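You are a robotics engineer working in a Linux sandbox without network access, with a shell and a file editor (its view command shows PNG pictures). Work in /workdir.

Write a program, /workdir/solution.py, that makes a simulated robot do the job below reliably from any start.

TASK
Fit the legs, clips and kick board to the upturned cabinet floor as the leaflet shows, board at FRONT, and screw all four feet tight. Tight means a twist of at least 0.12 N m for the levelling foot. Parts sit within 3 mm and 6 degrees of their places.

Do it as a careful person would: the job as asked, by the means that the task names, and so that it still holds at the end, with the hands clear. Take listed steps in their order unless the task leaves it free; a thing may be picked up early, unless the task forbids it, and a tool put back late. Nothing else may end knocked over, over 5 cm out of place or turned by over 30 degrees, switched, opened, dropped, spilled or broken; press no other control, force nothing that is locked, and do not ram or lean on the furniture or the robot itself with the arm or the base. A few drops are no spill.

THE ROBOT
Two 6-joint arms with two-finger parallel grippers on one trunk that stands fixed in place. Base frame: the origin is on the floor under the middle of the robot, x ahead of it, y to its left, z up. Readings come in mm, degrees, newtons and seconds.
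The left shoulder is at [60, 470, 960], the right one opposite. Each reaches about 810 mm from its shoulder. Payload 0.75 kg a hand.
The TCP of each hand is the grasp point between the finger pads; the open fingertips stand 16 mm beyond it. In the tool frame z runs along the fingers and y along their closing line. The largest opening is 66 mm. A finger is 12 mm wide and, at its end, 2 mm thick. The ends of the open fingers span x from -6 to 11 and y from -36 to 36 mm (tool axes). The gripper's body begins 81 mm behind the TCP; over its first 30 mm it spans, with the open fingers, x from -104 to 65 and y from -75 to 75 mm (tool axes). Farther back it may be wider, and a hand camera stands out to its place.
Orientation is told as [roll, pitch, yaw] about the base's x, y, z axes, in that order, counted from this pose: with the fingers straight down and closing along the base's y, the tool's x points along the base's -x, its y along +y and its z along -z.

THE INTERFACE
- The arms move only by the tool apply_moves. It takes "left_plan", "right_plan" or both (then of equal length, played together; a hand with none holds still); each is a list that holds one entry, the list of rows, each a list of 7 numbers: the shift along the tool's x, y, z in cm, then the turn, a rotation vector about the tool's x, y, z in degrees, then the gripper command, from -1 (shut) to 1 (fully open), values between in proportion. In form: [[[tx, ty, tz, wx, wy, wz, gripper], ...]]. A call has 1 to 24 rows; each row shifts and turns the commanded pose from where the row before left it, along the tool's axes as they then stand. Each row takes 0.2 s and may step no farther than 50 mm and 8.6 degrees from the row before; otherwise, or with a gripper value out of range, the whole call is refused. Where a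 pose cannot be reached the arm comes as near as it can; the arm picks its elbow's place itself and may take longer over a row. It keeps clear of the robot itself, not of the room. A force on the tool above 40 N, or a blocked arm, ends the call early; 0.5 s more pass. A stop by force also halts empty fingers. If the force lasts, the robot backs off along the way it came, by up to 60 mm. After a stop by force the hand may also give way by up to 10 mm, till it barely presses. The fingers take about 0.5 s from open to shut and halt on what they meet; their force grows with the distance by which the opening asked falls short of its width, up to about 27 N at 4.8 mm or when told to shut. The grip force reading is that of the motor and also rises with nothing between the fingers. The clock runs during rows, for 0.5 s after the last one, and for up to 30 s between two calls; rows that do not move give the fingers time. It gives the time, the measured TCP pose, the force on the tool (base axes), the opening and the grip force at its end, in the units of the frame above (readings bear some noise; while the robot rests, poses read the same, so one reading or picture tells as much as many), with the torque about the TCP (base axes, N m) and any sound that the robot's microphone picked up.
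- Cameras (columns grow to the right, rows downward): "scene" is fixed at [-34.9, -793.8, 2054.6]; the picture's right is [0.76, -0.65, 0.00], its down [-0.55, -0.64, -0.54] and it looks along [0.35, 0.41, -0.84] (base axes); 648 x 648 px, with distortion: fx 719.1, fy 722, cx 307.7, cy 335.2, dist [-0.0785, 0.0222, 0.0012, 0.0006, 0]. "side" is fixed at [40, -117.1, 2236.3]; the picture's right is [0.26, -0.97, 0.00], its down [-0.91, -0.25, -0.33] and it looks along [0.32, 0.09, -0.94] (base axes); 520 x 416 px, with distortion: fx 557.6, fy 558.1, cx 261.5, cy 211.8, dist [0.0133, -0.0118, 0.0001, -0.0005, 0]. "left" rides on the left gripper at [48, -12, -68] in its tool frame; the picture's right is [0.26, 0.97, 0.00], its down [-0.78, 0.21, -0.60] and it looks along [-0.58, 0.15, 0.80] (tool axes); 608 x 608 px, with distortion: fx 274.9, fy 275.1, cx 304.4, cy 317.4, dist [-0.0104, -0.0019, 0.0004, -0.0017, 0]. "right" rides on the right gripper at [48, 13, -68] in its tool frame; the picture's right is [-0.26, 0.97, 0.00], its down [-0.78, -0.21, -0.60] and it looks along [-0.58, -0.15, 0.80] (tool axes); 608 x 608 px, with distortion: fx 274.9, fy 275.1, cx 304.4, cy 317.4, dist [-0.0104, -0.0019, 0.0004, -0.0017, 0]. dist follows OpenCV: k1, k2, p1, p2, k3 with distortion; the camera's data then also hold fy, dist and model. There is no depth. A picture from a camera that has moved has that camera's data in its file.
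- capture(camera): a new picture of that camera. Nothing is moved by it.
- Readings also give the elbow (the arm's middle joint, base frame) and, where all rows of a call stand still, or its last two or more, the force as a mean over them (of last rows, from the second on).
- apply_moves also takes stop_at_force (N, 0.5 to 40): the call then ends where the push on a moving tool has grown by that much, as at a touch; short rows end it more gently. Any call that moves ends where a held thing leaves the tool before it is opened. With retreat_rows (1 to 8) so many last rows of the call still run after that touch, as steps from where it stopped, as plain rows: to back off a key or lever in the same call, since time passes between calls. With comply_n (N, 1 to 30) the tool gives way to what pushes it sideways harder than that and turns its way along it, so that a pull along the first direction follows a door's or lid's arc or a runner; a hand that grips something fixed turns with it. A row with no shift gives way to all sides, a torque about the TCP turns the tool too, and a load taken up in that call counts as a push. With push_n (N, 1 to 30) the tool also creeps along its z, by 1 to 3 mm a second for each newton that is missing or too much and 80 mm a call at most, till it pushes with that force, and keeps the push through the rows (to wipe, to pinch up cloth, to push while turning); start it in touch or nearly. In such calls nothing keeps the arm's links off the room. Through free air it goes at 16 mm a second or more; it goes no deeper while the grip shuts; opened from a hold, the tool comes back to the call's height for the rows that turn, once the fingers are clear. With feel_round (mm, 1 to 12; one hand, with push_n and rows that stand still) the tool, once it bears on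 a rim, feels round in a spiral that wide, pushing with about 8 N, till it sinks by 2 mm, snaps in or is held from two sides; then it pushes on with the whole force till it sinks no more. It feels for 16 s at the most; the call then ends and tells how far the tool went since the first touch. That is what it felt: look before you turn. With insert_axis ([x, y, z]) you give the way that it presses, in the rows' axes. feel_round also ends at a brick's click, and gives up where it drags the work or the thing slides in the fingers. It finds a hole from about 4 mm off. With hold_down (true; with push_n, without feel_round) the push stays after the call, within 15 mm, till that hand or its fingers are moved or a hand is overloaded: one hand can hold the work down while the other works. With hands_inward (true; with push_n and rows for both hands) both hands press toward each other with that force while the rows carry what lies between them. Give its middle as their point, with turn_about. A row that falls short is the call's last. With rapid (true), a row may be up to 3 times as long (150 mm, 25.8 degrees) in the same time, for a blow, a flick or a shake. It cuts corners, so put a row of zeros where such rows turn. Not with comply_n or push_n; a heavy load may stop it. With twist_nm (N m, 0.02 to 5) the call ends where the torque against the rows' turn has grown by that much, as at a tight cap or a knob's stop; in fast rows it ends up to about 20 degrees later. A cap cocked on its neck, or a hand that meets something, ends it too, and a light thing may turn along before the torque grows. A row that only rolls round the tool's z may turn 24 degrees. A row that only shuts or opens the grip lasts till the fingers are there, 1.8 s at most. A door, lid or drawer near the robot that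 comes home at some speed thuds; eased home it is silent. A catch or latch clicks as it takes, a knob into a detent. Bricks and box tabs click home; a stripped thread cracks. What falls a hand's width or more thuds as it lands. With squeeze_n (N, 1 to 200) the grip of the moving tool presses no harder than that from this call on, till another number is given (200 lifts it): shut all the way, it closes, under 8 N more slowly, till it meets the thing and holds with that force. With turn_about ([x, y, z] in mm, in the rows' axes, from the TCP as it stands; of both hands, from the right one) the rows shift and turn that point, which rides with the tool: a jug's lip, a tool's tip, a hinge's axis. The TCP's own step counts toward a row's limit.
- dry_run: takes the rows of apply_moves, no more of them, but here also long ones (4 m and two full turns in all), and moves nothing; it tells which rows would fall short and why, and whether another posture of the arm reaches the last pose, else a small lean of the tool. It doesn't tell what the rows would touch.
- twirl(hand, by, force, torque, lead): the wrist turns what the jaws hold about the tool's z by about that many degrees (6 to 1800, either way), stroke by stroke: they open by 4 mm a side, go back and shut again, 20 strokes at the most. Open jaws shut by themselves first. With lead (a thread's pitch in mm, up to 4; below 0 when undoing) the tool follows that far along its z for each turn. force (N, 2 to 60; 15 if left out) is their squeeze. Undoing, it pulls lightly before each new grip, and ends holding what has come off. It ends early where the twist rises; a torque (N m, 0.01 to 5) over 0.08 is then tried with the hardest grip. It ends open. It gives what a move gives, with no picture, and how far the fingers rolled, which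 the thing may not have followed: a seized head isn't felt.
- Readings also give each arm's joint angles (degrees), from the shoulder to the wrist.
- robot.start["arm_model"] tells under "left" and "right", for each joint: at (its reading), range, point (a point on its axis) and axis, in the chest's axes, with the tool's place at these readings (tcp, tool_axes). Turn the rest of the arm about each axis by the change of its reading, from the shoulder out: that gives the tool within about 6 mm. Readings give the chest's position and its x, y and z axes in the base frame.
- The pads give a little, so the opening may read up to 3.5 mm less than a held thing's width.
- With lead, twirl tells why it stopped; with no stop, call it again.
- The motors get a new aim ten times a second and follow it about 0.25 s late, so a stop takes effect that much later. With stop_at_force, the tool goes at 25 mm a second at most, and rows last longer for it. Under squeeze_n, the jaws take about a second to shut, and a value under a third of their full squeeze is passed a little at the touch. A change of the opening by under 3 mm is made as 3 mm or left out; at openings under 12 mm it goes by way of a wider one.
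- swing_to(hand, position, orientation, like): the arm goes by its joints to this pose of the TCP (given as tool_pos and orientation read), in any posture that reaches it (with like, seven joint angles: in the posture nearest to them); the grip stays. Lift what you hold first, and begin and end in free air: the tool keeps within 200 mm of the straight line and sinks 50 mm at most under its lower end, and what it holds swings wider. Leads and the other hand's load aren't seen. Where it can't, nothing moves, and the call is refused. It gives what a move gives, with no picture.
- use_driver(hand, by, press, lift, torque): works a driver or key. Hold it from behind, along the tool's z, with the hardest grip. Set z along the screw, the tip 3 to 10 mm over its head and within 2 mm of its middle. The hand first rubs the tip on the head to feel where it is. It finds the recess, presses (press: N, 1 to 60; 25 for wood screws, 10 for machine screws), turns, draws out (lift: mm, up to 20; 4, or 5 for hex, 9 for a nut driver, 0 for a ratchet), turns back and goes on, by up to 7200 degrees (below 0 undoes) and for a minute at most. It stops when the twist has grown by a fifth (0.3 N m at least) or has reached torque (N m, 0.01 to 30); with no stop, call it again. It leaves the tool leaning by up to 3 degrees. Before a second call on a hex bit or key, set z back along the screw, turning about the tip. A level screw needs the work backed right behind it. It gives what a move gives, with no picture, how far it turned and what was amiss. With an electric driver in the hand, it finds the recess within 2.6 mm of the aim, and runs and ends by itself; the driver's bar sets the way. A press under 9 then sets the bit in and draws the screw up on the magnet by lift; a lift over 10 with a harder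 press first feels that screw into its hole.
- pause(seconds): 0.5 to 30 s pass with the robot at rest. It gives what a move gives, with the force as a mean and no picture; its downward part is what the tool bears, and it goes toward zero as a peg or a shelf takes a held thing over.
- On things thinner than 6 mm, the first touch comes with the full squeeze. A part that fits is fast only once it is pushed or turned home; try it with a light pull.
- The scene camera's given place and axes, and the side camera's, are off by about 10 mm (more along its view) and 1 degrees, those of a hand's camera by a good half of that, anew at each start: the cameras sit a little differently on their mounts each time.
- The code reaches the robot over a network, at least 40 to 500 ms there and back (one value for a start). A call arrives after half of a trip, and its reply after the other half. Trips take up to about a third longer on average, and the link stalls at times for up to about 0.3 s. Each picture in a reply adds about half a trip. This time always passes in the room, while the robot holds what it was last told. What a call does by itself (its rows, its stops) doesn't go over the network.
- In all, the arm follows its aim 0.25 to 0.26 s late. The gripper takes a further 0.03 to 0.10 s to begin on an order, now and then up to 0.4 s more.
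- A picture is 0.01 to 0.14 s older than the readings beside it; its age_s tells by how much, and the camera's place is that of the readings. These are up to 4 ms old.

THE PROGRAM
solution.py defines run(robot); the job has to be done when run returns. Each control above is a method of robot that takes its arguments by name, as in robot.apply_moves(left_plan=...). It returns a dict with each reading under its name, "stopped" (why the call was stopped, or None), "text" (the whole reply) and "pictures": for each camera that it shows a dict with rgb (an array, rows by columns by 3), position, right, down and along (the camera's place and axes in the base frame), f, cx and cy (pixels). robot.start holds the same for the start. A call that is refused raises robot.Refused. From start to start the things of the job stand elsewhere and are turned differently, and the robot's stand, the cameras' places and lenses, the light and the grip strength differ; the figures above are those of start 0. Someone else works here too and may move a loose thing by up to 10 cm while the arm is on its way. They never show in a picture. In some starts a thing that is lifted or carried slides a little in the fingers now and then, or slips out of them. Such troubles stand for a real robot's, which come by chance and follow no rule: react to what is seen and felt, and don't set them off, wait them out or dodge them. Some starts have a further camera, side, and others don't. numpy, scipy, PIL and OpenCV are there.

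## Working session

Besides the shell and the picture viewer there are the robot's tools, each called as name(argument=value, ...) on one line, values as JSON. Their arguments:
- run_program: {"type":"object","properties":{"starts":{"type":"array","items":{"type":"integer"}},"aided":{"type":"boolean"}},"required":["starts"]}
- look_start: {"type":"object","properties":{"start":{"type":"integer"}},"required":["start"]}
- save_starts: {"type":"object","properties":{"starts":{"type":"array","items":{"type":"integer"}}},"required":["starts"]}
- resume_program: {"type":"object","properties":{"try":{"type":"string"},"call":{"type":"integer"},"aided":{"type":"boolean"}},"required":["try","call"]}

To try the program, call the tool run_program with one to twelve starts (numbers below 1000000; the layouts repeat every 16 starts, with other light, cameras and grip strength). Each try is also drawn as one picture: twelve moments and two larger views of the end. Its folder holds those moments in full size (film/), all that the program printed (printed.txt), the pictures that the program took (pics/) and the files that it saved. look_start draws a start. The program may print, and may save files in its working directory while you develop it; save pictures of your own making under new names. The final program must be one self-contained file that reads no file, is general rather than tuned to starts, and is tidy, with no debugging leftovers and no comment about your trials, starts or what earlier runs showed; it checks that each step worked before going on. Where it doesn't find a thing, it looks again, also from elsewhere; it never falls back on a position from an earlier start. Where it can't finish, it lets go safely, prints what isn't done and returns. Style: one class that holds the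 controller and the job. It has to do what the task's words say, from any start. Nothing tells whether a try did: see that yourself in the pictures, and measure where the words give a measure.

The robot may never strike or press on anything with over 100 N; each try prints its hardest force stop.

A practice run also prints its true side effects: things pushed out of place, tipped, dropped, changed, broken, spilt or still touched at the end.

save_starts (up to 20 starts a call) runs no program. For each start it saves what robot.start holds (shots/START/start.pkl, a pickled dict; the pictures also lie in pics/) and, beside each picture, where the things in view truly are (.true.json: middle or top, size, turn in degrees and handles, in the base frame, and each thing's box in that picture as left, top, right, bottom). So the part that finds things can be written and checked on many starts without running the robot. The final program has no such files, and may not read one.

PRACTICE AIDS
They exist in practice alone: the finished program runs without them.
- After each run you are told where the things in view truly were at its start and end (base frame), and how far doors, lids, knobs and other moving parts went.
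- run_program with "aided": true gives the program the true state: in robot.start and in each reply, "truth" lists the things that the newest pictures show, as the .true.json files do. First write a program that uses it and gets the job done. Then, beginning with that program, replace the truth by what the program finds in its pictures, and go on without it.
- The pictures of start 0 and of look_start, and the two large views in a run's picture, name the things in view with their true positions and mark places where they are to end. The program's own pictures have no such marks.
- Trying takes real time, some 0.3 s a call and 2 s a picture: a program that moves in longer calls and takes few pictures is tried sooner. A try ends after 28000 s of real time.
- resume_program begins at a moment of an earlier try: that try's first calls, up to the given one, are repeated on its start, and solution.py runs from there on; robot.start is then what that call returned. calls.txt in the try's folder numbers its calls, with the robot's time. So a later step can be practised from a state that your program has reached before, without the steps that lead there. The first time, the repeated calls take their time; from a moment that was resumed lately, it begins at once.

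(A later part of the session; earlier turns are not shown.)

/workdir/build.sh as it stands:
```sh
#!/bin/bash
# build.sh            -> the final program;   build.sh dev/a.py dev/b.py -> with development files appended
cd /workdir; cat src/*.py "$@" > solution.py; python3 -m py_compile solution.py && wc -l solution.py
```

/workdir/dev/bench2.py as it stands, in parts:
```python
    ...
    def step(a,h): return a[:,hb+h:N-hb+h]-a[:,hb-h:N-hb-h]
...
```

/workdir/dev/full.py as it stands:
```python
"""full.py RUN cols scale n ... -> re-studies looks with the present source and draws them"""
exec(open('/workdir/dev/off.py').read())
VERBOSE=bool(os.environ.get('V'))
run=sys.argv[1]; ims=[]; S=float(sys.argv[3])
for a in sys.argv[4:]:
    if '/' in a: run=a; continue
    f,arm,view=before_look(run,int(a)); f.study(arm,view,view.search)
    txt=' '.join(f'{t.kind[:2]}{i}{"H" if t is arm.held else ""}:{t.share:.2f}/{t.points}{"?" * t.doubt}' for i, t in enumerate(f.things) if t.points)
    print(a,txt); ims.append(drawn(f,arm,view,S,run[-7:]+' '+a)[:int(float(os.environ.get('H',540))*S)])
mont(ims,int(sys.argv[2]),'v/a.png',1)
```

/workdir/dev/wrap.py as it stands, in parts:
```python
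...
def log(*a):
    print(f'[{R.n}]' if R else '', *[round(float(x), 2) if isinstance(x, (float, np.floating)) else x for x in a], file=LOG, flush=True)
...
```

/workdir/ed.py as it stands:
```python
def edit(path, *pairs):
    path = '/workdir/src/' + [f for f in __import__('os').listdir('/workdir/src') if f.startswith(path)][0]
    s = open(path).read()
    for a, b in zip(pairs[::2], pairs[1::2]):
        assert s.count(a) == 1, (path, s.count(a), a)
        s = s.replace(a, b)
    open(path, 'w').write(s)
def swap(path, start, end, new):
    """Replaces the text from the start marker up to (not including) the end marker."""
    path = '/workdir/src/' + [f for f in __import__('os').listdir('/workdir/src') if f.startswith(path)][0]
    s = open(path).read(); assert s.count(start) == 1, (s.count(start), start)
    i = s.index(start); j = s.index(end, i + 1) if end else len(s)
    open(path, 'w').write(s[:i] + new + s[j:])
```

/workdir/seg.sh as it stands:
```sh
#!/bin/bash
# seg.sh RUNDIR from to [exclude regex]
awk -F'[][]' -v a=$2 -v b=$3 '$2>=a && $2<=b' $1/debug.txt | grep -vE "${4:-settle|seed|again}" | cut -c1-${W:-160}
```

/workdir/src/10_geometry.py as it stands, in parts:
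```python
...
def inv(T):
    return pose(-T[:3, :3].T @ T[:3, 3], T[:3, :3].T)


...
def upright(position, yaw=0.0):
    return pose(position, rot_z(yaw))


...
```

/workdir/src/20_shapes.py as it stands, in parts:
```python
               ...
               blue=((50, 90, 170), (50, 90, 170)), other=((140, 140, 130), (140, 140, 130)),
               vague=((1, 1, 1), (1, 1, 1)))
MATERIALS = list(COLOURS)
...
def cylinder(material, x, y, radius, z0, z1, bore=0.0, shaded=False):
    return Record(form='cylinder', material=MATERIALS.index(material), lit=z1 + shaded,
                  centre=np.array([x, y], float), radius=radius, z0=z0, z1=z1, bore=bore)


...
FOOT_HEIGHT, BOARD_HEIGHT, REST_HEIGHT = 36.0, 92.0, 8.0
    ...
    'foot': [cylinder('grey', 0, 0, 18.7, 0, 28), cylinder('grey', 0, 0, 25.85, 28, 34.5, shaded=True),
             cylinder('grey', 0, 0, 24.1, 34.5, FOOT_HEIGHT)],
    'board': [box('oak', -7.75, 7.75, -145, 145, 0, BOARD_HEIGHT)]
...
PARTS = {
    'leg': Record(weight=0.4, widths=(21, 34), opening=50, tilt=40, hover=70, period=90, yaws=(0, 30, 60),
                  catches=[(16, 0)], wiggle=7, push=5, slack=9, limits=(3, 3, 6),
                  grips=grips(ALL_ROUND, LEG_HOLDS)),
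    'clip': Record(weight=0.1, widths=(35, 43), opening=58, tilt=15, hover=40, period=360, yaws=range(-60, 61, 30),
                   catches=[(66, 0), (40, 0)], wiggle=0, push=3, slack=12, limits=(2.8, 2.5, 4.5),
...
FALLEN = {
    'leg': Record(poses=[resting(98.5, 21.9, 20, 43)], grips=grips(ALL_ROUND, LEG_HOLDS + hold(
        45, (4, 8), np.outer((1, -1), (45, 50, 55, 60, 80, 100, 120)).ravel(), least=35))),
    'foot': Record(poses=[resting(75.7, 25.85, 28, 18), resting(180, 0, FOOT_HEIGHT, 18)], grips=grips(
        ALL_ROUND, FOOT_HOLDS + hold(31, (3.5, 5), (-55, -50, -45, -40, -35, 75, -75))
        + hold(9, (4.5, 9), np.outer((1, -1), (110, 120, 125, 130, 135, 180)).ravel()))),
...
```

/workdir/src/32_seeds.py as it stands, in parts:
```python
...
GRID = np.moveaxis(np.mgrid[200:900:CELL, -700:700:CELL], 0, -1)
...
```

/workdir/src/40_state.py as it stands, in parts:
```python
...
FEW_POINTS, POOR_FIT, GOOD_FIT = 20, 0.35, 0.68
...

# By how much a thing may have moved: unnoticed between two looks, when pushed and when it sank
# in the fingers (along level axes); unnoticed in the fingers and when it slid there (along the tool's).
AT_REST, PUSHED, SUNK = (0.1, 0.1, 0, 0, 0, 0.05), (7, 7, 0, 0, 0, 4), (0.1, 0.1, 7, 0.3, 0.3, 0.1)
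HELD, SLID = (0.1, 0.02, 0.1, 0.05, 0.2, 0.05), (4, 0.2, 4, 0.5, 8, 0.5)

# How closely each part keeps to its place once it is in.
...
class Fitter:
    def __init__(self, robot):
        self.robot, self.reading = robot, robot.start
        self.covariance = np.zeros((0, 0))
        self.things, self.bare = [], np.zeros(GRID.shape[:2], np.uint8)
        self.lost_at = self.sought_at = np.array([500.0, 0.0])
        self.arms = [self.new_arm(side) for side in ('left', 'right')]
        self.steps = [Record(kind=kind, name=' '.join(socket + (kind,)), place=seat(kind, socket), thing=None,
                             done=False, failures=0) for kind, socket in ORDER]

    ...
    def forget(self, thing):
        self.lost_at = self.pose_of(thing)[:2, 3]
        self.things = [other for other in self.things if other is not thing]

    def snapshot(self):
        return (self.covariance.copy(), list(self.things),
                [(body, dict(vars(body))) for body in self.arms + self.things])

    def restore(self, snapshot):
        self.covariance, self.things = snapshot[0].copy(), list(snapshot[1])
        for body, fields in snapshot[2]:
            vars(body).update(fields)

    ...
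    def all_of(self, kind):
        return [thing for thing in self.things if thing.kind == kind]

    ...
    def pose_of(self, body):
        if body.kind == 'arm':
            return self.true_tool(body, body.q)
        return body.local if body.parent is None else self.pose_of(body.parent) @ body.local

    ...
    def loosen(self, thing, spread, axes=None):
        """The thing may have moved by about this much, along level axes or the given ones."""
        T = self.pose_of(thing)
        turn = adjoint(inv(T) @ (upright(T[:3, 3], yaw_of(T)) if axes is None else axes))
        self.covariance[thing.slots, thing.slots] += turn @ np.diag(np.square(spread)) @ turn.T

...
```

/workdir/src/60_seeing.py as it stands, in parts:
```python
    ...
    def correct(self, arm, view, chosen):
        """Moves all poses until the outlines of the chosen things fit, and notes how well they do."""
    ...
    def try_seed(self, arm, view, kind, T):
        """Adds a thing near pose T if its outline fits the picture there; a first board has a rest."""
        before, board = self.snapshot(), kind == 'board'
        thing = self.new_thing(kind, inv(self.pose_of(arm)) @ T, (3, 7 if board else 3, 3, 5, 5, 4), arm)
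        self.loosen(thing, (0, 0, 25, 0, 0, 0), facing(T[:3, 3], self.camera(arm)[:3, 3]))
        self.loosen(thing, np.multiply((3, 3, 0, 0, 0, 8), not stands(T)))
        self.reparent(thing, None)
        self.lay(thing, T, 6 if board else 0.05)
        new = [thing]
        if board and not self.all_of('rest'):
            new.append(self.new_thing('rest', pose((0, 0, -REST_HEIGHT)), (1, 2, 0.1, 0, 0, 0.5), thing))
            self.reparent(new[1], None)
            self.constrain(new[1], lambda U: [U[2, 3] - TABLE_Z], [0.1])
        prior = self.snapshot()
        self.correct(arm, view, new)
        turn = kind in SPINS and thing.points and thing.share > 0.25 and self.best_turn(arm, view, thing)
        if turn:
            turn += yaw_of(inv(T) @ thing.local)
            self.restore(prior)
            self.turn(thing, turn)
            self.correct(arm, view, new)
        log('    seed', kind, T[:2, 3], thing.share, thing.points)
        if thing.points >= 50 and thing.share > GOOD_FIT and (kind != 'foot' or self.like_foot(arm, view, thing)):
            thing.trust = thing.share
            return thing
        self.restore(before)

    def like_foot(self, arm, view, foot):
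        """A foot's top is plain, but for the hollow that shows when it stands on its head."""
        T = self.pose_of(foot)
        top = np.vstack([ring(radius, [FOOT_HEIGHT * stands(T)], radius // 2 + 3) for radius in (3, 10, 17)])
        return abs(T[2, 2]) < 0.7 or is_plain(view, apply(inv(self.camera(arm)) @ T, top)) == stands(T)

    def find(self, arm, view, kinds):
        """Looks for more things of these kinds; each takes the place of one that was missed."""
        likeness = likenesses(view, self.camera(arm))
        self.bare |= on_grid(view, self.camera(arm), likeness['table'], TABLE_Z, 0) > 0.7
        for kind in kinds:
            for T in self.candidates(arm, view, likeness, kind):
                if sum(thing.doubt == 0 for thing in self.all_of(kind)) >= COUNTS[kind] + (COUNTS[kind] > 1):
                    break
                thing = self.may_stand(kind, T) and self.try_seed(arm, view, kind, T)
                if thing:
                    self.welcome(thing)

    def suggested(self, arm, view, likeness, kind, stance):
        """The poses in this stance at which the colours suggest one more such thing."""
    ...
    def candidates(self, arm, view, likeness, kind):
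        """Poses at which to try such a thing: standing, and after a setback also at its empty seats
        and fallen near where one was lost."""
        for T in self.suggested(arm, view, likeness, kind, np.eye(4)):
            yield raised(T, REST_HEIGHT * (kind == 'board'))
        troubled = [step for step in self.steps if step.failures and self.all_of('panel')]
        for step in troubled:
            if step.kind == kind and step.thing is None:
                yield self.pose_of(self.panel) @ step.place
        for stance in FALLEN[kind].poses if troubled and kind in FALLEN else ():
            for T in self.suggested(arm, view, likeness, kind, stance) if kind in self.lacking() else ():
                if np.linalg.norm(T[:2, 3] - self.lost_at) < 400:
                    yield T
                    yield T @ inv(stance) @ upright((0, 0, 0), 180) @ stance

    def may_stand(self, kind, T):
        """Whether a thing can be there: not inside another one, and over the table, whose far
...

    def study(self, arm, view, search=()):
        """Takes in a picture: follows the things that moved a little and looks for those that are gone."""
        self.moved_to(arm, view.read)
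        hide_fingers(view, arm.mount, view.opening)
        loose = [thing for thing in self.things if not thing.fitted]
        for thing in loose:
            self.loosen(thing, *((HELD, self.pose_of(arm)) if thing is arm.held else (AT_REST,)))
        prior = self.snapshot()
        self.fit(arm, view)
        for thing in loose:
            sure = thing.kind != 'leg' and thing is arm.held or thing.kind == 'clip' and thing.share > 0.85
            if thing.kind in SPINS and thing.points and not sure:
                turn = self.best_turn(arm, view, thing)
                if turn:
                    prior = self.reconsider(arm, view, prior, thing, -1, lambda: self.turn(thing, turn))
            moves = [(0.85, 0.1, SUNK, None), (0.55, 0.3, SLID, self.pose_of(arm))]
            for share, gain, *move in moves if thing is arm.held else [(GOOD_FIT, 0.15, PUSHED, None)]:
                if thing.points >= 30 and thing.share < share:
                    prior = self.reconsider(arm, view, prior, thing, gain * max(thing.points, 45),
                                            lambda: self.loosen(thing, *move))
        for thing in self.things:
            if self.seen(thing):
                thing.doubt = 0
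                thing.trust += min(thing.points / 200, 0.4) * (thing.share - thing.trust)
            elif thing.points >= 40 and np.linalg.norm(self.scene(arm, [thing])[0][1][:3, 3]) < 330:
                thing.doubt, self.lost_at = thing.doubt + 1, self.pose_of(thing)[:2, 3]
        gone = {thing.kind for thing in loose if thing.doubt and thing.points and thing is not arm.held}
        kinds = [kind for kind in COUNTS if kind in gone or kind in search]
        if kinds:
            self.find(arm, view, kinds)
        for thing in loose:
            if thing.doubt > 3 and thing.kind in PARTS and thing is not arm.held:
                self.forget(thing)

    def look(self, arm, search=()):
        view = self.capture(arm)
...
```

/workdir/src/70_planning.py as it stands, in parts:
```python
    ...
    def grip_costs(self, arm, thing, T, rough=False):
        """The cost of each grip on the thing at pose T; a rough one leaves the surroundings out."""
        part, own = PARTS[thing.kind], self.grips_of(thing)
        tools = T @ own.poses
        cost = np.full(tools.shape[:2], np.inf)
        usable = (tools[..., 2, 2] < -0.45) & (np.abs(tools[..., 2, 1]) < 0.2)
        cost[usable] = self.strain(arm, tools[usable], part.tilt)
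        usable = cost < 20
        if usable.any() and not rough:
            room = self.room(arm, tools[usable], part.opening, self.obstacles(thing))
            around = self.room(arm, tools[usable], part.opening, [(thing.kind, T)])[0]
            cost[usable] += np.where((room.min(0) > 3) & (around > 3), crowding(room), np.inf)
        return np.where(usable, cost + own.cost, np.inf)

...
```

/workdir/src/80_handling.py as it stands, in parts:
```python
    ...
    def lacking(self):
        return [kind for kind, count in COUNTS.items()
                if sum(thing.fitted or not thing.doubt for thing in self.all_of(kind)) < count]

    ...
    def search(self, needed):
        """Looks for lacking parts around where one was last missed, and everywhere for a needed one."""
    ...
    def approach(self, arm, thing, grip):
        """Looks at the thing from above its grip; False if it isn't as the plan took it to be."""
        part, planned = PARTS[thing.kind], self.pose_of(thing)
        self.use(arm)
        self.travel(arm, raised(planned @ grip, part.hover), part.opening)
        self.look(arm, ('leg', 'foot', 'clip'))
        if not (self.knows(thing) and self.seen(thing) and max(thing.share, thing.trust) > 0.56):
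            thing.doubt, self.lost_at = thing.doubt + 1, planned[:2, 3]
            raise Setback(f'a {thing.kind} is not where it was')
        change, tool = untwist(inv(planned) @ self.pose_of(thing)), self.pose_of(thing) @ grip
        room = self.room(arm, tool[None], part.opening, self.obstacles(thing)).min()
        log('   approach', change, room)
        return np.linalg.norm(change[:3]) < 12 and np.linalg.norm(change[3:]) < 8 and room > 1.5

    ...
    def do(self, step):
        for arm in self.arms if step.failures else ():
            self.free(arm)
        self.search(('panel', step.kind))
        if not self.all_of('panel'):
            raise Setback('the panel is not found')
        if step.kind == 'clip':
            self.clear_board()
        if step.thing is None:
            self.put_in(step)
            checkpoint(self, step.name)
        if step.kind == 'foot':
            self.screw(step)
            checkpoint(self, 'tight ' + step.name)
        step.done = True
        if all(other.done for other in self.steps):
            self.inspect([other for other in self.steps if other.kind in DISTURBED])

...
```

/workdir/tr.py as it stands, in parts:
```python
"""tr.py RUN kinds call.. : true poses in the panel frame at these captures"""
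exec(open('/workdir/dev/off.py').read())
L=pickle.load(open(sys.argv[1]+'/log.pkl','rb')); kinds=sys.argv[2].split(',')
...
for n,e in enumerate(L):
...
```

View /workdir/v/a.png

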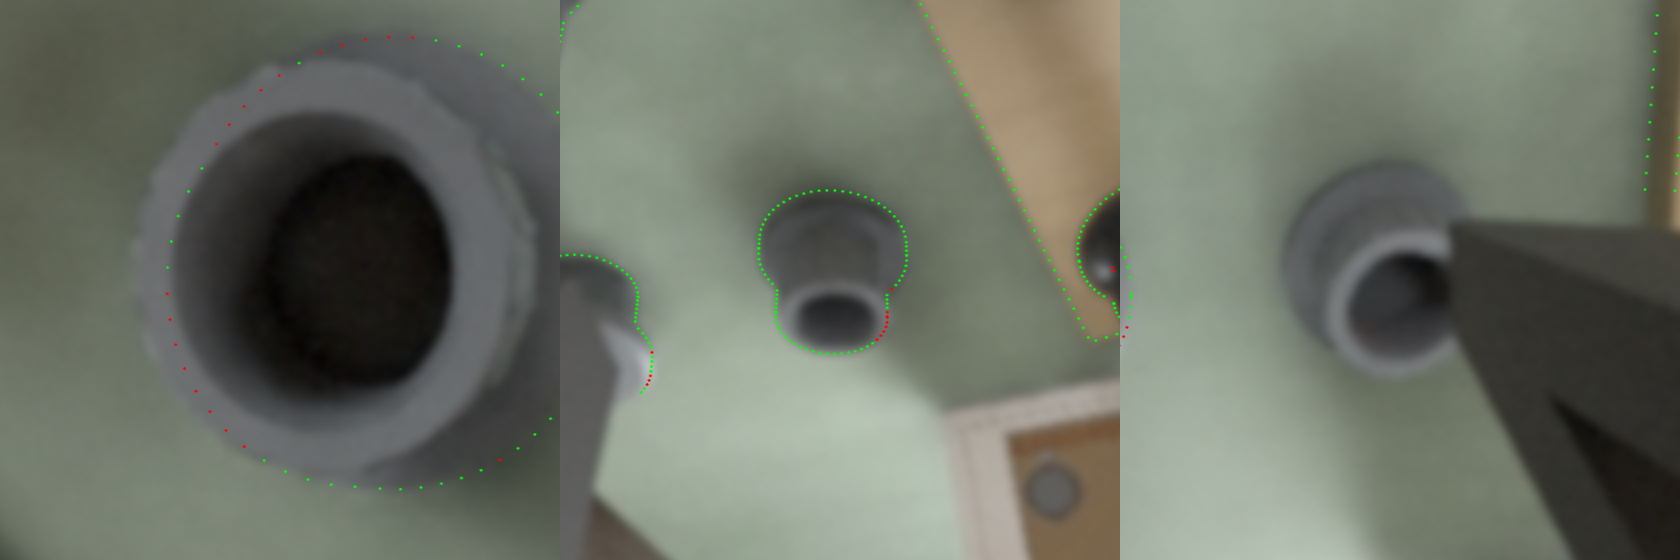

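```bash
cd /workdir; cat > /tmp/e.py <<'EOF'
from ed import *
edit('20', """               vague=((1, 1, 1), (1, 1, 1)))""", """               hollow=((20, 20, 20), (20, 20, 20)), vague=((1, 1, 1), (1, 1, 1)))""",
"""             cylinder('grey', 0, 0, 24.1, 34.5, FOOT_HEIGHT)],""", """             cylinder('grey', 0, 0, 24.1, 34.5, FOOT_HEIGHT), cylinder('hollow', 0, 0, 13.7, -0.05, 0)],""")
edit('60', """        if thing.points >= 50 and thing.share > GOOD_FIT and (kind != 'foot' or self.like_foot(arm, view, thing)):
            thing.trust = thing.share
            return thing
        self.restore(before)
""", """        found = self.pose_of(thing)
        needed = GOOD_FIT + 0.1 * sum(np.linalg.norm(found[:3, 3] - other[:3, 3]) < 20
                                      and found[:3, 2] @ other[:3, 2] > 0.8 for other in self.disproved)
        if thing.points >= 50 and thing.share > needed and (kind != 'foot' or self.like_foot(arm, view, thing)):
            thing.trust = thing.share
            return thing
        self.restore(before)

    def rating(self, arm, view, kind, T):
        \"\"\"How well such a thing would fit the picture near pose T.\"\"\"
        before = self.snapshot()
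        thing = self.may_stand(kind, T) and self.try_seed(arm, view, kind, T)
        self.restore(before)
        return thing.trust if thing else 0
""", """            for T in self.candidates(arm, view, likeness, kind):
                if sum(""", """            poses = list(self.candidates(arm, view, likeness, kind))
            if not all(map(stands, poses)):
                poses.sort(key=lambda T: -self.rating(arm, view, kind, T))
            for T in poses:
                if sum(""", """        for stance in FALLEN[kind].poses if troubled and kind in FALLEN else ():
            for T in self.suggested(arm, view, likeness, kind, stance) if kind in self.lacking() else ():
""", """        for stance in FALLEN[kind].poses if troubled and kind in FALLEN and kind in self.lacking() else ():
            for T in self.suggested(arm, view, likeness, kind, stance):
""")
edit('40', "        self.things, self.bare = [], np.zeros(GRID.shape[:2], np.uint8)", "        self.things, self.disproved, self.bare = [], [], np.zeros(GRID.shape[:2], np.uint8)")
edit('80', """            thing.doubt, self.lost_at = thing.doubt + 1, planned[:2, 3]
            raise""", """            self.forget(thing)
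            self.disproved.append(planned)
            raise""", "        self.search(('panel', step.kind))\n", "        self.search(('panel', step.kind) if step.failures else ['panel'])\n")
EOF
PYTHONPATH=/workdir python3 /tmp/e.py; sed -n 60,90p dev/off.py; grep -n "doubt = 1\|thing.doubt = None\|thing.doubt =" src/*
```

```text
        for k in range(len(L) - 1, 0, -1):
            for c, p in L[k].get('reply', {}).get('pictures', {}).items():
                if c in files: p['file'] = files[c].pop(); pics[k + first] = (p, L[k]['reply'].get('truth'))
        _cache[run] = pics
    p, truth = _cache[run][n]; p = dict(p, rgb=cv2.imread(p['file'])[..., ::-1].copy())
    d, side, read, opening, search = pickle.load(gzip.open(f'{run}/st/{n:04d}.pkl.gz'))
    f = Fitter.__new__(Fitter); f.__dict__.update(d); view = read_picture(p); view.read, view.opening, view.n, view.truth, view.search = read, opening, n, truth, search
    return f, f.arms[side == 'right'], view
src/50_motion.py:65:            arm.held, thing.doubt = None, 1
src/60_seeing.py:157:                if sum(thing.doubt == 0 for thing in self.all_of(kind)) >= COUNTS[kind] + (COUNTS[kind] > 1):
src/60_seeing.py:165:        known = [thing for thing in self.things if thing.doubt == 0 and (thing.kind != 'panel' or kind == 'board')]
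src/60_seeing.py:192:                  if thing.doubt == 0 and thing.kind != 'rest' and (thing.kind == kind or not thing.fitted)]
src/60_seeing.py:242:                thing.doubt = 0
```

```bash
cd /workdir; sed -i "s/f = Fitter.__new__(Fitter); f.__dict__.update(d); view/f = Fitter.__new__(Fitter); f.disproved = []; f.__dict__.update(d); view/" dev/off.py; V=1 python3 dev/full.py runs/019_start37 3 0.9 251 254 runs/019_start38 247 249 252 | grep -v ' 0\.[0-4]' | cut -c1-170; W=200 ./seg.sh runs/019_start38 240 256 'settle|seed|again'; python3 tr.py runs/019_start38 foot 249 252
```

```text
    seed foot [ 623. -157.] 0.51 96
    seed foot [ 648.85 -167.51] 0.71 65
    seed foot [488.   -16.56] 0.74 53
    seed foot [ 635. -166.] 0.87 165
    seed foot [ 635. -166.] 0.87 165
    seed foot [ 635. -166.] 0.87 165
    seed foot [488.   -16.56] 0.74 50
251 pa0:0.96/513 re2:0.85/48 cl3:0.97/64 le4:0.98/117 le5:1.00/101 fo6:0.82/110 fo7:0.83/42 le8:1.00/45 le9:0.57/21 fo11:0.75/103 fo12:0.87/165 fo13:0.74/50
    seed foot [ 629. -157.] 0.67 140
    seed foot [ 629. -157.] 0.68 140
    seed foot [ 629. -157.] 0.67 140
    seed foot [ 629. -157.] 0.68 140
254 pa0:0.94/347 le5:1.00/42 fo7:0.80/40 le8:0.96/25 fo12:0.18/106? fo13:0.06/50?
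[240]   look 240 right 2.5s pa0:0.97/69 fo3:0.91/32 fo4H:0.60/72 fo12:0.33/43???
[240]        in hand [  21.92    0.81   31.35   13.14 -145.     -2.36]
[240]    like 1.36
[240] CHECKPOINT held_front_left_foot call 240 time 657.9
[241] DROP front left foot [549.82 -70.1  852.45]
[242] SETBACK a foot slipped out of the fingers
[244] search ['foot']
[246]   look 246 right 4.8s pa0:0.91/437 cl1:0.93/112 le2:0.95/21 fo3:0.68/79 fo4:0.93/100 re6:0.86/87 le7:0.79/47 le8:0.97/95 le9:0.66/93 fo11:0.66/61 fo12:0.70/81
[246] plan front left foot [ 540.12 -111.37  785.27] right 11.45 tilt 40.0 z 37.08 None
[249]   look 249 right 2.6s pa0:0.95/330 le2:0.91/32 fo3:0.80/61 le8:1.00/37 le9:0.70/50 fo12:0.36/98
[249]    approach [ 0.61 -0.06 -0.36  0.38  0.45 -0.13] 6.61
[252]   look 252 right 2.3s pa0:0.86/232 fo3:0.85/67 le8:0.96/23 le9:0.71/48 fo12:0.32/84?
[252] SETBACK a foot is not between the fingers
[254] search ['foot']
249 panel [532. -13.] 5 foot[21.8, -209.7, 0.0]/6/t0 foot[87.1, -106.0, 91.0]/-41/t0 foot[-13.3, -95.2, 27.0]/0/t154 foot[143.1, -246.4, 9.0]/-37/t151
252 panel [532. -13.] 5 foot[21.8, -209.7, 0.0]/6/t0 foot[87.1, -106.0, 91.0]/-41/t0 foot[-13.3, -95.2, 27.0]/0/t154 foot[143.1, -246.4, 9.0]/-37/t151Traceback (most recent call last):
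  File "/workdir/dev/full.py", line 7, in <module>
    f,arm,view=before_look(run,int(a)); f.study(arm,view,view.search)
               ~~~~~~~~~~~^^^^^^^^^^^^
  File "<string>", line 64, in before_look
KeyError: 247
```

```bash
cd /workdir; V=1 python3 dev/full.py runs/019_start38 3 0.9 246 249 252 runs/019_start37 251 | grep -v ' 0\.[0-4]' | cut -c1-170
```

```text
    again foot 12.0 -8.0 8.0 0.7
    again leg 13.95 3.2 7.2 0.67
    again foot 10.8 -18.2 1.0 0.66
    seed foot [ 538.44 -106.  ] 0.7 81
    seed foot [ 518. -109.] 0.5 137
    seed foot [ 518. -109.] 0.51 137
    seed foot [ 538.44 -106.  ] 0.7 81
246 pa0:0.91/437 cl1:0.93/112 le2:0.95/21 fo3:0.68/79 fo4:0.93/100 re6:0.86/87 le7:0.79/47 le8:0.97/95 le9:0.66/93 fo11:0.66/61 fo12:0.70/81
    again foot 11.55 -14.8 14.6 0.8
249 pa0:0.95/330 le2:0.91/32 fo3:0.80/61 le8:1.00/37 le9:0.70/50 fo12:0.36/98
252 pa0:0.86/232 fo3:0.85/67 le8:0.96/23 le9:0.71/48 fo12:0.32/84?
    seed foot [ 623. -157.] 0.51 96
    seed foot [ 648.85 -167.51] 0.71 65
    seed foot [488.   -16.56] 0.74 53
    seed foot [ 635. -166.] 0.87 165
    seed foot [ 635. -166.] 0.87 165
    seed foot [ 635. -166.] 0.87 165
    seed foot [488.   -16.56] 0.74 50
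251 pa0:0.96/513 re2:0.85/48 cl3:0.97/64 le4:0.98/117 le5:1.00/101 fo6:0.82/110 fo7:0.83/42 le8:1.00/45 le9:0.57/21 fo11:0.75/103 fo12:0.87/165 fo13:0.74/50
```

View /workdir/v/a.png

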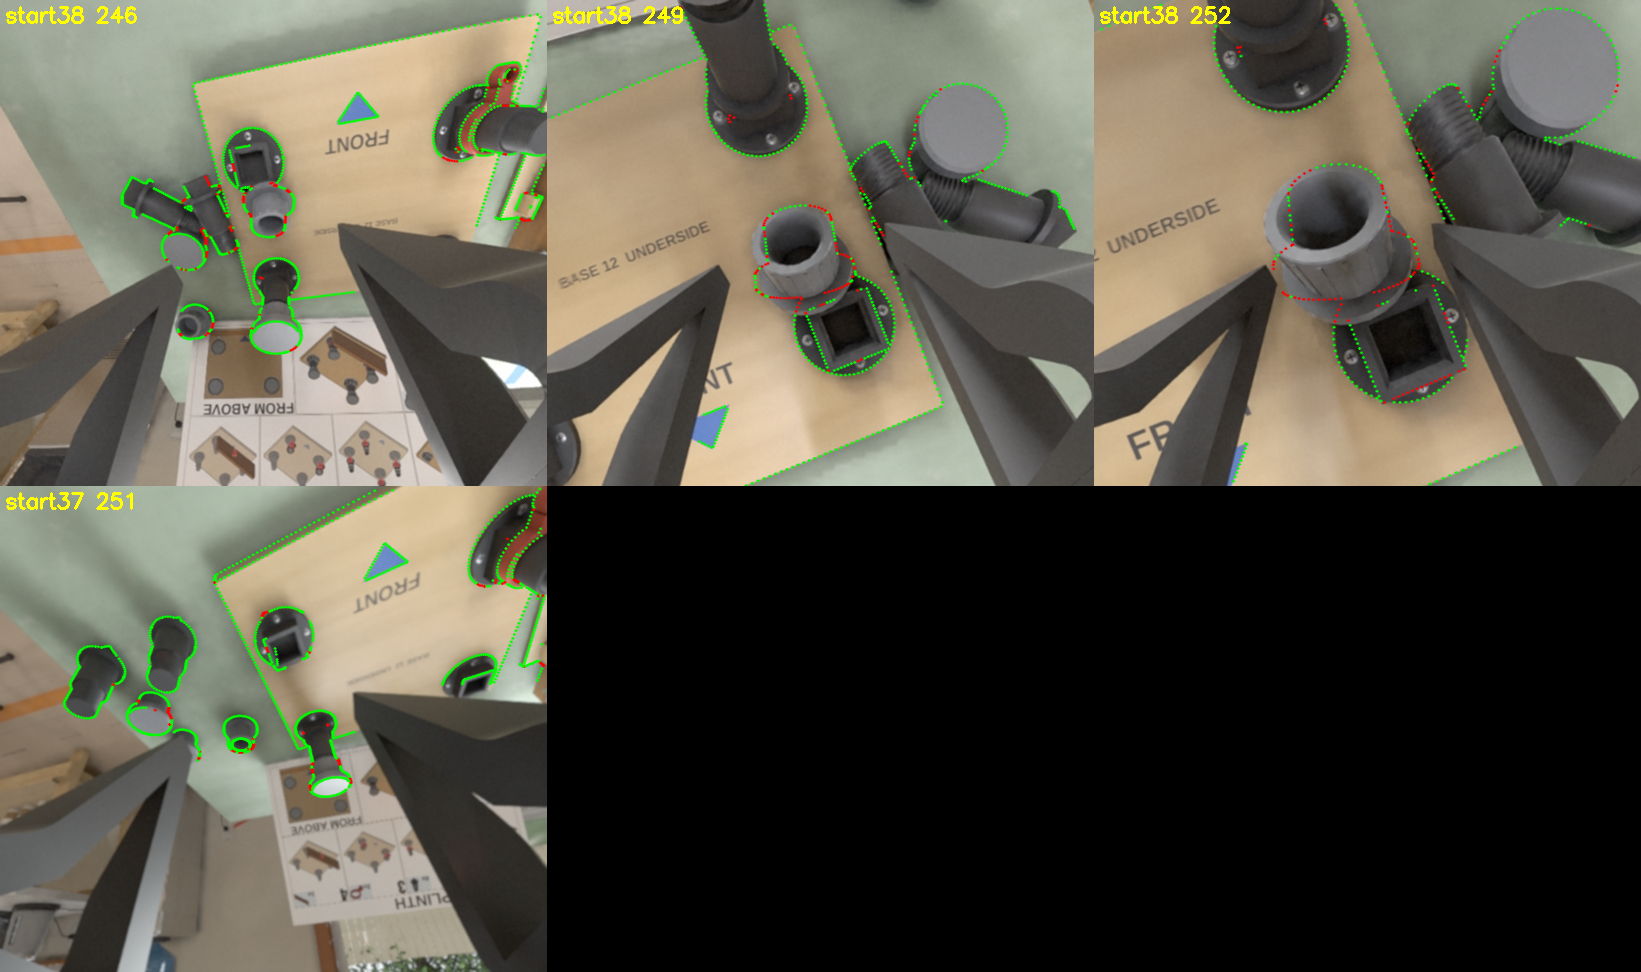

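```bash
cd /workdir; cat > /tmp/e.py <<'EOF'
from ed import *
edit('40', """# By how much a thing may have moved: unnoticed between two looks, when pushed and when it sank
# in the fingers (along level axes); unnoticed in the fingers and when it slid there (along the tool's).
AT_REST, PUSHED, SUNK = (0.1, 0.1, 0, 0, 0, 0.05), (7, 7, 0, 0, 0, 4), (0.1, 0.1, 7, 0.3, 0.3, 0.1)
HELD, SLID = (0.1, 0.02, 0.1, 0.05, 0.2, 0.05), (4, 0.2, 4, 0.5, 8, 0.5)
""", """# By how much a thing may have moved, along level axes: unnoticed between two looks, when pushed,
# when it came to lean on something and when it sank in the fingers.
AT_REST, PUSHED = (0.1, 0.1, 0, 0, 0, 0.05), (7, 7, 0, 0, 0, 4)
LEANING, SUNK = (6, 6, 5, 12, 12, 8), (0.1, 0.1, 7, 0.3, 0.3, 0.1)

# The same along the tool's axes: unnoticed in the fingers, and when it slid there.
HELD, SLID = (0.1, 0.02, 0.1, 0.05, 0.2, 0.05), (4, 0.2, 4, 0.5, 8, 0.5)
""")
edit('60', """        log('    seed', kind,""", """        for _ in range(2 * (kind in PARTS and self.near_loss(T) and thing.share > 0.3)):
            flat, merit = self.snapshot(), self.merit(arm, view, thing)
            self.loosen(thing, LEANING)
            self.correct(arm, view, [thing])
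            if self.merit(arm, view, thing) < merit + 0.15 * max(thing.points, 60):
                self.restore(flat)
                break
        log('    seed', kind,""",
"""        troubled = [step for step in self.steps if step.failures and self.all_of('panel')]
        for step in troubled:
            if step.kind == kind and step.thing is None:
                yield self.pose_of(self.panel) @ step.place
        for stance in FALLEN[kind].poses if troubled and kind in FALLEN and kind in self.lacking() else ():
            for T in self.suggested(arm, view, likeness, kind, stance):
                if np.linalg.norm(T[:2, 3] - self.lost_at) < 400:
                    yield T
                    yield T @ inv(stance) @ upright((0, 0, 0), 180) @ stance
""", """        for step in self.steps:
            if step.failures and step.kind == kind and step.thing is None and self.all_of('panel'):
                yield self.pose_of(self.panel) @ step.place
        for stance in FALLEN[kind].poses if kind in FALLEN and self.may_have_fallen(kind, self.lost_at) else ():
            for T in self.suggested(arm, view, likeness, kind, stance):
                if self.may_have_fallen(kind, T[:2, 3]):
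                    yield T
                    yield T @ inv(stance) @ upright((0, 0, 0), 180) @ stance

    def may_have_fallen(self, kind, place):
        return (kind in PARTS and kind in self.lacking() and any(step.failures for step in self.steps)
                and np.linalg.norm(place - self.lost_at) < 400)
""", """        before, board = self.snapshot(), kind == 'board'
""", """        before, board, fallen = self.snapshot(), kind == 'board', self.may_have_fallen(kind, T[:2, 3])
""", "2 * (kind in PARTS and self.near_loss(T) and thing.share > 0.3)", "2 * (fallen and thing.share > 0.3)")
edit('70', "(np.abs(tools[..., 2, 1]) < 0.2)", "(np.abs(tools[..., 2, 1]) < 0.45)")
EOF
PYTHONPATH=/workdir python3 /tmp/e.py; V=1 python3 dev/full.py runs/019_start38 3 0.9 246 256 runs/019_start37 251 254 | grep -v ' 0\.[0-4]' | cut -c1-170
```

```text
    again foot 12.0 -8.0 8.0 0.7
    again leg 13.95 3.2 7.2 0.67
    again foot 10.8 -18.2 1.0 0.66
    seed foot [ 538.44 -106.  ] 0.7 81
    seed foot [ 518. -109.] 0.89 150
    seed foot [ 518. -109.] 0.88 150
    seed foot [ 518. -109.] 0.89 150
246 pa0:0.91/437 cl1:0.93/112 le2:0.95/21 fo3:0.68/79 fo4:0.93/100 re6:0.86/87 le7:0.79/47 le8:0.97/95 le9:0.66/93 fo11:0.66/61 fo12:0.89/150Traceback (most recent call last):
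  File "/workdir/dev/full.py", line 7, in <module>
    f,arm,view=before_look(run,int(a)); f.study(arm,view,view.search)
               ~~~~~~~~~~~^^^^^^^^^^^^
  File "<string>", line 64, in before_look
KeyError: 256
```

```bash
cd /workdir; cat > /tmp/e.py <<'EOF'
from ed import *
swap('60', "            moves = [(0.85, 0.1, SUNK, None)", "                if thing.points >= 30", """            for share, gain, *move in self.possible_moves(arm, thing):
""")
edit('60', """    def study(self, arm, view, search=()):""", """    def possible_moves(self, arm, thing):
        \"\"\"How the thing may have moved, each after the share of fitting points below which that is
        tried and the share that it must gain.\"\"\"
        if thing is arm.held:
            return [(0.85, 0.1, SUNK), (0.55, 0.3, SLID, self.pose_of(arm))]
        knocked = thing.kind in PARTS and any(step.failures for step in self.steps)
        return [(GOOD_FIT, 0.15, PUSHED)] + [(0.55, 0.3, LEANING)] * knocked

    def study(self, arm, view, search=()):""")
EOF
PYTHONPATH=/workdir python3 /tmp/e.py; V=1 python3 dev/full.py runs/019_start38 3 0.9 249 runs/019_start37 251 254 | grep -v 'seed.* 0\.[0-4]' | cut -c1-170; cat par.sh; time ./par.sh dev/t12.py 1 2 3 5 6 7 8 9 11 13 14 15 2>&1 | cut -c1-200 | tail -40
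```

```text
    again foot 11.55 -14.8 14.6 0.8
    again foot 14.7 -25.2 -35.0 0.29
    again foot 29.4 -25.2 -3.0 0.6
249 pa0:0.95/330 le2:0.91/32 fo3:0.80/61 le8:1.00/37 le9:0.70/50 fo12:0.36/98
    seed foot [ 623. -157.] 0.51 96
    seed foot [ 648.85 -167.51] 0.93 70
    seed foot [488.   -16.56] 0.74 53
    seed foot [ 635. -166.] 0.87 165
    seed foot [ 635. -166.] 0.87 165
    seed foot [ 648.85 -167.51] 0.93 70
    seed foot [488.   -16.56] 0.7 47
    seed foot [488.   -51.44] 0.52 63
251 pa0:0.96/513 re2:0.85/48 cl3:0.97/64 le4:0.98/117 le5:1.00/101 fo6:0.82/110 fo7:0.83/42 le8:1.00/45 le9:0.57/21 fo11:0.75/103 fo12:0.93/70
    again foot 15.9 -44.6 -44.6 0.25
    again foot 31.8 -44.6 -44.6 0.23
    again foot 7.5 -30.2 -30.2 0.17
    again foot 15.0 -30.2 2.0 0.63
254 pa0:0.95/356 le5:1.00/42 fo7:0.80/40 le8:0.96/25 fo12:0.17/106? fo13:0.63/27
#!/bin/bash
export OMP_NUM_THREADS=1 OPENBLAS_NUM_THREADS=1
s=$1; shift; a=(); b=(); i=0; for x in "$@"; do if (( i++ % 2 )); then b+=($x); else a+=($x); fi; done
python3 $s "${a[@]}" > /tmp/a.txt 2>&1 & python3 $s "${b[@]}" > /tmp/b.txt 2>&1; wait; cat /tmp/a.txt /tmp/b.txt
1 19s 3 6 6 6 12 12 12 12  p0/0 l2/-0 c3/0 b1/-0 r2/179 c2/-0 l2/2 l2/-2 l3/2 f1/-0 f2/0 f2/-0 [11.92  6.82 -0.2 ]
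3 21s 4 5 5 5 12 13 13 13  p0/0 b1/0 r1/-180 c3/0 c3/0 l3/-1 l2/-1 l1/1 l2/0 f2/0 f2/0 f3/0 f3/0 [ 8.02 -3.46 -0.41]
6 20s 5 5 5 5 11 13 13 13  p0/0 b1/0 r1/-180 c3/1 c2/0 l3/0 l4/-1 l2/1 l2/2 f2/-0 f3/-0 f3/-0 f5/0 [-6.82  4.92 -0.52]
8 18s 4 5 5 5 11 13 13 13  p0/0 b1/-0 r0/180 c2/1 c1/1 l2/-0 l2/3 l1/-2 l1/1 f1/-0 f1/0 f1/-0 f2/0 [ 7.98  8.55 -0.63]
11 23s 4 5 5 5 12 13 13 13  p0/0 b4/-0 r2/179 c3/-0 c3/-2 l3/2 l2/6 l3/-1 l4/2 f2/0 f4/-0 f3/0 f4/-0 [ 3.29 -6.64 -0.65]
14 17s 4 5 5 5 9 13 13 13  p0/0 b2/0 r2/180 c3/-0 c2/-1 l1/-4 l1/-2 l2/5 f2/-0 l1/-2 f2/0 f1/-0 f2/-0 [-1.98  0.27  0.89]
2 22s 4 5 5 5 11 13 13 13  p0/0 b1/-0 r2/180 c3/0 c2/0 l0/-4 l1/8 l1/3 l1/-11 f1/0 f1/0 f1/0 f2/-0 [ 2.92 -0.12  0.78]
5 17s 4 5 5 5 11 12 13 13  p0/0 b0/1 c1/1 c1/1 l2/7 l1/-0 l3/0 l2/1 f2/-0 f3/0 f3/0 f2/0 [-2.12 -7.7   0.28]
7 20s 4 5 5 5 10 13 13 13  p0/0 b1/0 r1/180 c1/0 c2/1 l3/5 l2/8 l3/-7 l2/3 f2/0 f3/0 f2/-0 f2/-0 [-0.73 -2.45 -0.81]
9 21s 4 4 5 5 11 13 13 13  p0/0 b1/-1 r2/179 c2/-0 c2/-0 l2/-3 l1/2 l2/-5 l2/-0 f0/0 f1/0 f1/0 f1/-0 [-5.48 -4.    0.08]
13 19s 2 5 5 5 9 11 13 13  p0/0 c2/-1 b3/-0 r3/180 c3/0 l2/-2 l2/-2 l1/-3 l2/-0 f1/0 f2/0 f3/-0 f3/-0 [-11.12 -10.1    1.21]
15 17s 5 5 5 5 9 13 13 13  p0/0 b1/0 r1/-180 c1/-0 c1/1 l0/3 l1/-0 l1/-17 l1/-2 f1/-0 f0/-0 f1/-0 f2/-0 [-3.81  2.78  1.26]
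real	1m59.180s
user	3m51.267s
sys	0m2.768s
```

```bash
cd /workdir; cat dev/t7.py; time ./par.sh dev/t7.py $(seq 0 15) 2>&1 | cut -c1-260 | tail -40
```

```text
exec(open('/workdir/dev/off.py').read())
def log(*a): pass
L=load('runs/007_start1')
def desc(f,p,th):
    T=f.pose_of(th)@p.grip; S=None if p.spot is None else inv(f.pose_of(f.panel))@p.spot
    return f"{p.arm.side[0]}{'H' if p.grip[2,3]>65 and th.kind=='leg' else ''}{np.degrees(np.arccos(-T[2,2])):.0f}/{p.cost:.0f}"+('' if S is None else '>(%.0f,%.0f%s,%.0f)'%(*S[:2,3],'T' if S[2,3]<5 else '',yaw_of(S)))
def setup(n):
    f=Fitter(Fake(L))
    for k,T,_ in start_truth(n): f.new_thing(k,T,np.ones(6))
    ys=[t.local[1,3] for t in f.things]; x0=380 if n==14 else 330
    f.bare[:]=(GRID[...,0]>x0)&(GRID[...,0]<760)&(GRID[...,1]>min(ys)-30)&(GRID[...,1]<max(ys)+50)
    return f
if __name__=='__main__':
  for n in map(int,sys.argv[1:]):
    f=setup(n); t0=time.time(); P=f.pose_of(f.panel); out=[]
    for step in f.steps:
        s=''; goal=P@step.place
        try:
            for _ in range(4):
                th,p=f.choose(step); s+=desc(f,p,th)+' '
                if p.spot is None: break
                th.local=p.spot
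        except Setback: s+='NONE'; th=[t for t in f.all_of(step.kind) if not t.fitted][0]
        th.local=step.place; th.parent=f.panel; th.fitted=True
        if step.kind=='foot':
            p=f.plan_strokes(th); s+='S:NONE' if p.cost==np.inf else f'S:{p.arm.side[0]}{np.degrees(np.arccos(-p.grip[2,2])):.0f}x{p.span}/{p.cost:.0f}'; th.local=raised(step.place,-9.5)
        out.append(step.kind[0]+':'+s)
    print(n,P[:2,3],f'{time.time()-t0:.0f}s','|'.join(out),flush=True)
0 [559. -24.] 18s l:l60/9 |l:r40/2 |l:r45/2 |l:r35/2 |c:l10/11>(-185,20T,-26) r10/3 |c:l15/3 |b:l10/15>(-145,300T,-15) l20/6 |f:r20/12>(-165,-60T,0) l40/5 S:l55x70/12|f:r35/2 S:r40x80/9|f:r40/5 S:l25x140/8|f:r35/3 S:r5x140/7
2 [537.  -7.] 23s l:r40/7>(-25,0,60) l40/1 |l:r40/2 |l:r45/3 |l:r40/2 |c:l15/11>(-105,0,-20) r15/3 |c:l15/3 |b:l10/9 |f:r20/11>(-165,-100T,0) l35/4 S:l45x70/10|f:r30/2 S:r40x90/8|f:r45/6 S:l5x140/7|f:r25/2 S:r5x140/7
4 [524.  -3.] 25s l:r40/8>(-65,0,60) l35/1 |l:r40/2 |l:r45/2 |l:r40/2 |c:l10/11>(-105,0,0) r15/3 |c:l15/3 |b:l10/10 |f:r25/11>(15,-20,0) l35/3 S:l40x90/8|f:r30/2 S:r40x90/8|f:r40/4 S:l5x140/7|f:r55/18 S:r5x140/7
6 [534. -12.] 23s l:r40/8>(-85,20,60) l35/1 |l:r40/2 |l:r40/2 |l:r40/2 |c:l15/11>(-105,0,0) r15/2 |c:l10/3 |b:l15/11 |f:r20/9>(-165,-20T,0) l35/3 S:l40x90/8|f:r35/2 S:r45x80/9|f:r35/4 S:l5x140/7|f:r20/1 S:r5x140/7
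8 [559.   4.] 23s l:r40/9>(-45,20,0) l45/3 |l:r40/2 |l:r50/6 |l:r40/2 |c:l10/11>(-185,0T,0) r15/3 |c:l20/5 |b:l10/9 |f:r20/10>(-165,-100T,0) l40/4 S:l50x70/11|f:r35/3 S:r45x80/10|f:r30/9>(-165,20T,0) l20/1 S:l20x130/7|f:r50/13 S:r10x140/7
10 [538.  47.] 23s l:l50/4 |l:r45/4 |l:r55/9 |l:r35/2 |c:l30/7 |c:l10/3 |b:l10/8 |f:r20/9>(-165,-60T,0) l30/2 S:l35x100/7|f:r40/4 S:r50x70/11|f:r25/9>(-165,-40T,0) l25/2 S:l5x140/7|f:r45/8 S:r20x120/8
12 [537. -12.] 26s l:r35/8>(-45,-20,60) l40/2 |l:r40/2 |l:r45/3 |l:r35/2 |c:l15/11>(-105,0,-22) r15/3 |c:l15/3 |b:l10/9 |f:r20/10>(-165,-100T,0) l40/4 S:l45x70/10|f:r30/1 S:r35x80/8|f:r45/6 S:l10x140/7|f:r35/3 S:r5x140/7
14 [591. -64.] 18s l:r40/19>(-105,100,0) lH55/12 |l:r40/3 |l:r45/2 |l:r35/1 |c:l10/11>(-185,80T,-1) r15/3 |c:l20/4 |b:l10/15>(-165,120T,-30) r20/2 |f:r20/14>(-205,40T,0) l50/8 S:l60x50/17|f:r40/4 S:r50x70/10|f:r35/4 S:l30x100/9|f:r40/5 S:r20x100/7
1 [577.  83.] 14s l:l35/1 |l:r60/13 |l:l55/6 |l:r35/1 |c:l30/6 |c:l10/2 |b:l10/7 |f:r20/9>(-165,-120T,0) l35/3 S:l45x90/8|f:r55/9 S:r60x40/20|f:r35/10>(-165,-20T,0) l20/1 S:l5x140/7|f:r45/6 S:r35x100/9
3 [567.  49.] 20s l:l40/2 |l:r45/6 |l:r40/8>(-65,-40,60) l35/1 |l:r40/2 |c:l35/10 |c:l10/2 |b:l10/8 |f:r20/9>(-165,-80T,0) l35/3 S:l40x80/8|f:r50/6 S:r55x50/14|f:r30/9>(-165,0T,0) l25/2 S:l5x140/7|f:r30/2 S:r30x120/8
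5 [540.  33.] 16s l:l45/3 |l:r45/3 |l:r50/6 |l:r40/2 |c:l40/11 |c:l10/3 |b:l10/9 |f:r20/9>(-165,-40T,0) l30/2 S:l35x100/7|f:r40/4 S:r50x70/11|f:r45/8 S:l5x140/7|f:r35/3 S:r20x140/8
7 [560.  -7.] 20s l:r35/8>(-65,20,60) l35/2 |l:r45/2 |l:r45/4 |l:r35/2 |c:l10/11>(-185,20T,-30) r10/3 |c:l15/4 |b:l5/14>(-165,100T,-30) r20/3 |f:r20/10>(-165,-40T,0) l35/3 S:l45x80/9|f:r40/4 S:r50x60/12|f:r40/5 S:l10x140/7|f:r35/2 S:r20x80/7
9 [564. -10.] 17s l:l45/2 |l:r45/3 |l:r45/3 |l:r35/2 |c:l20/12>(-185,20T,-17) r10/3 |c:l20/4 |b:l10/15>(-105,280T,-30) l20/6 |f:r25/10>(-165,-40T,0) l35/4 S:l45x80/9|f:r40/5 S:r50x60/12|f:r40/5 S:l10x140/7|f:r25/1 S:r20x80/7
11 [520.  -9.] 29s l:r40/7>(-25,20,60) l35/1 |l:r40/2 |l:r40/2 |l:r40/2 |c:l15/11>(-105,0,0) r10/2 |c:l10/2 |b:l5/13 |f:r25/11>(15,-20,0) l35/3 S:l40x90/8|f:r30/2 S:r40x90/8|f:r40/4 S:l5x140/7|f:r35/4 S:r5x140/7
13 [514. -11.] 27s l:r40/7>(15,20,60) l40/1 |l:r35/2 |l:r40/2 |l:r40/2 |c:l40/11 |c:l10/2 |b:l5/11 |f:r25/11>(15,0,0) l30/3 S:l40x90/8|f:r25/1 S:r35x90/7|f:r40/5 S:l5x140/7|f:r45/5 S:r5x140/7
15 [494.  -3.] 30s l:r40/8>(-5,20,60) l35/1 |l:r40/1 |l:r40/1 |l:r40/2 |c:l15/11>(-105,-0,-24) r10/3 |c:l10/3 |b:l15/11>(-65,20,-90) r20/3 |f:r20/10>(-5,-0,0) l25/3 S:l30x110/6|f:r25/1 S:r35x90/7|f:r35/3 S:l5x140/6|f:r45/6 S:r5x140/7
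real	2m59.255s
user	5m48.484s
sys	0m1.770s
```

```bash
cd /workdir; cat > /tmp/e.py <<'EOF'
from ed import *
edit('60', "        return thing.trust if thing else 0\n", "        return (thing.share - 0.6) * thing.points if thing else 0\n")
EOF
PYTHONPATH=/workdir python3 /tmp/e.py; V=1 python3 dev/full.py runs/019_start37 3 0.9 251 | tail -1; ./build.sh dev/rec.py dev/wrap.py; python3 -c "import ast;ast.parse(open('solution.py').read())"; grep -c DROP solution.py; cp -r src src_bak_020
```

```text
251 pa0:0.96/513 re2:0.85/48 cl3:0.97/64 le4:0.98/117 le5:1.00/101 fo6:0.82/110 fo7:0.83/42 le8:1.00/45 le9:0.57/21 fo11:0.75/103 fo12:0.87/165 fo13:0.74/50
2064 solution.py
0
```

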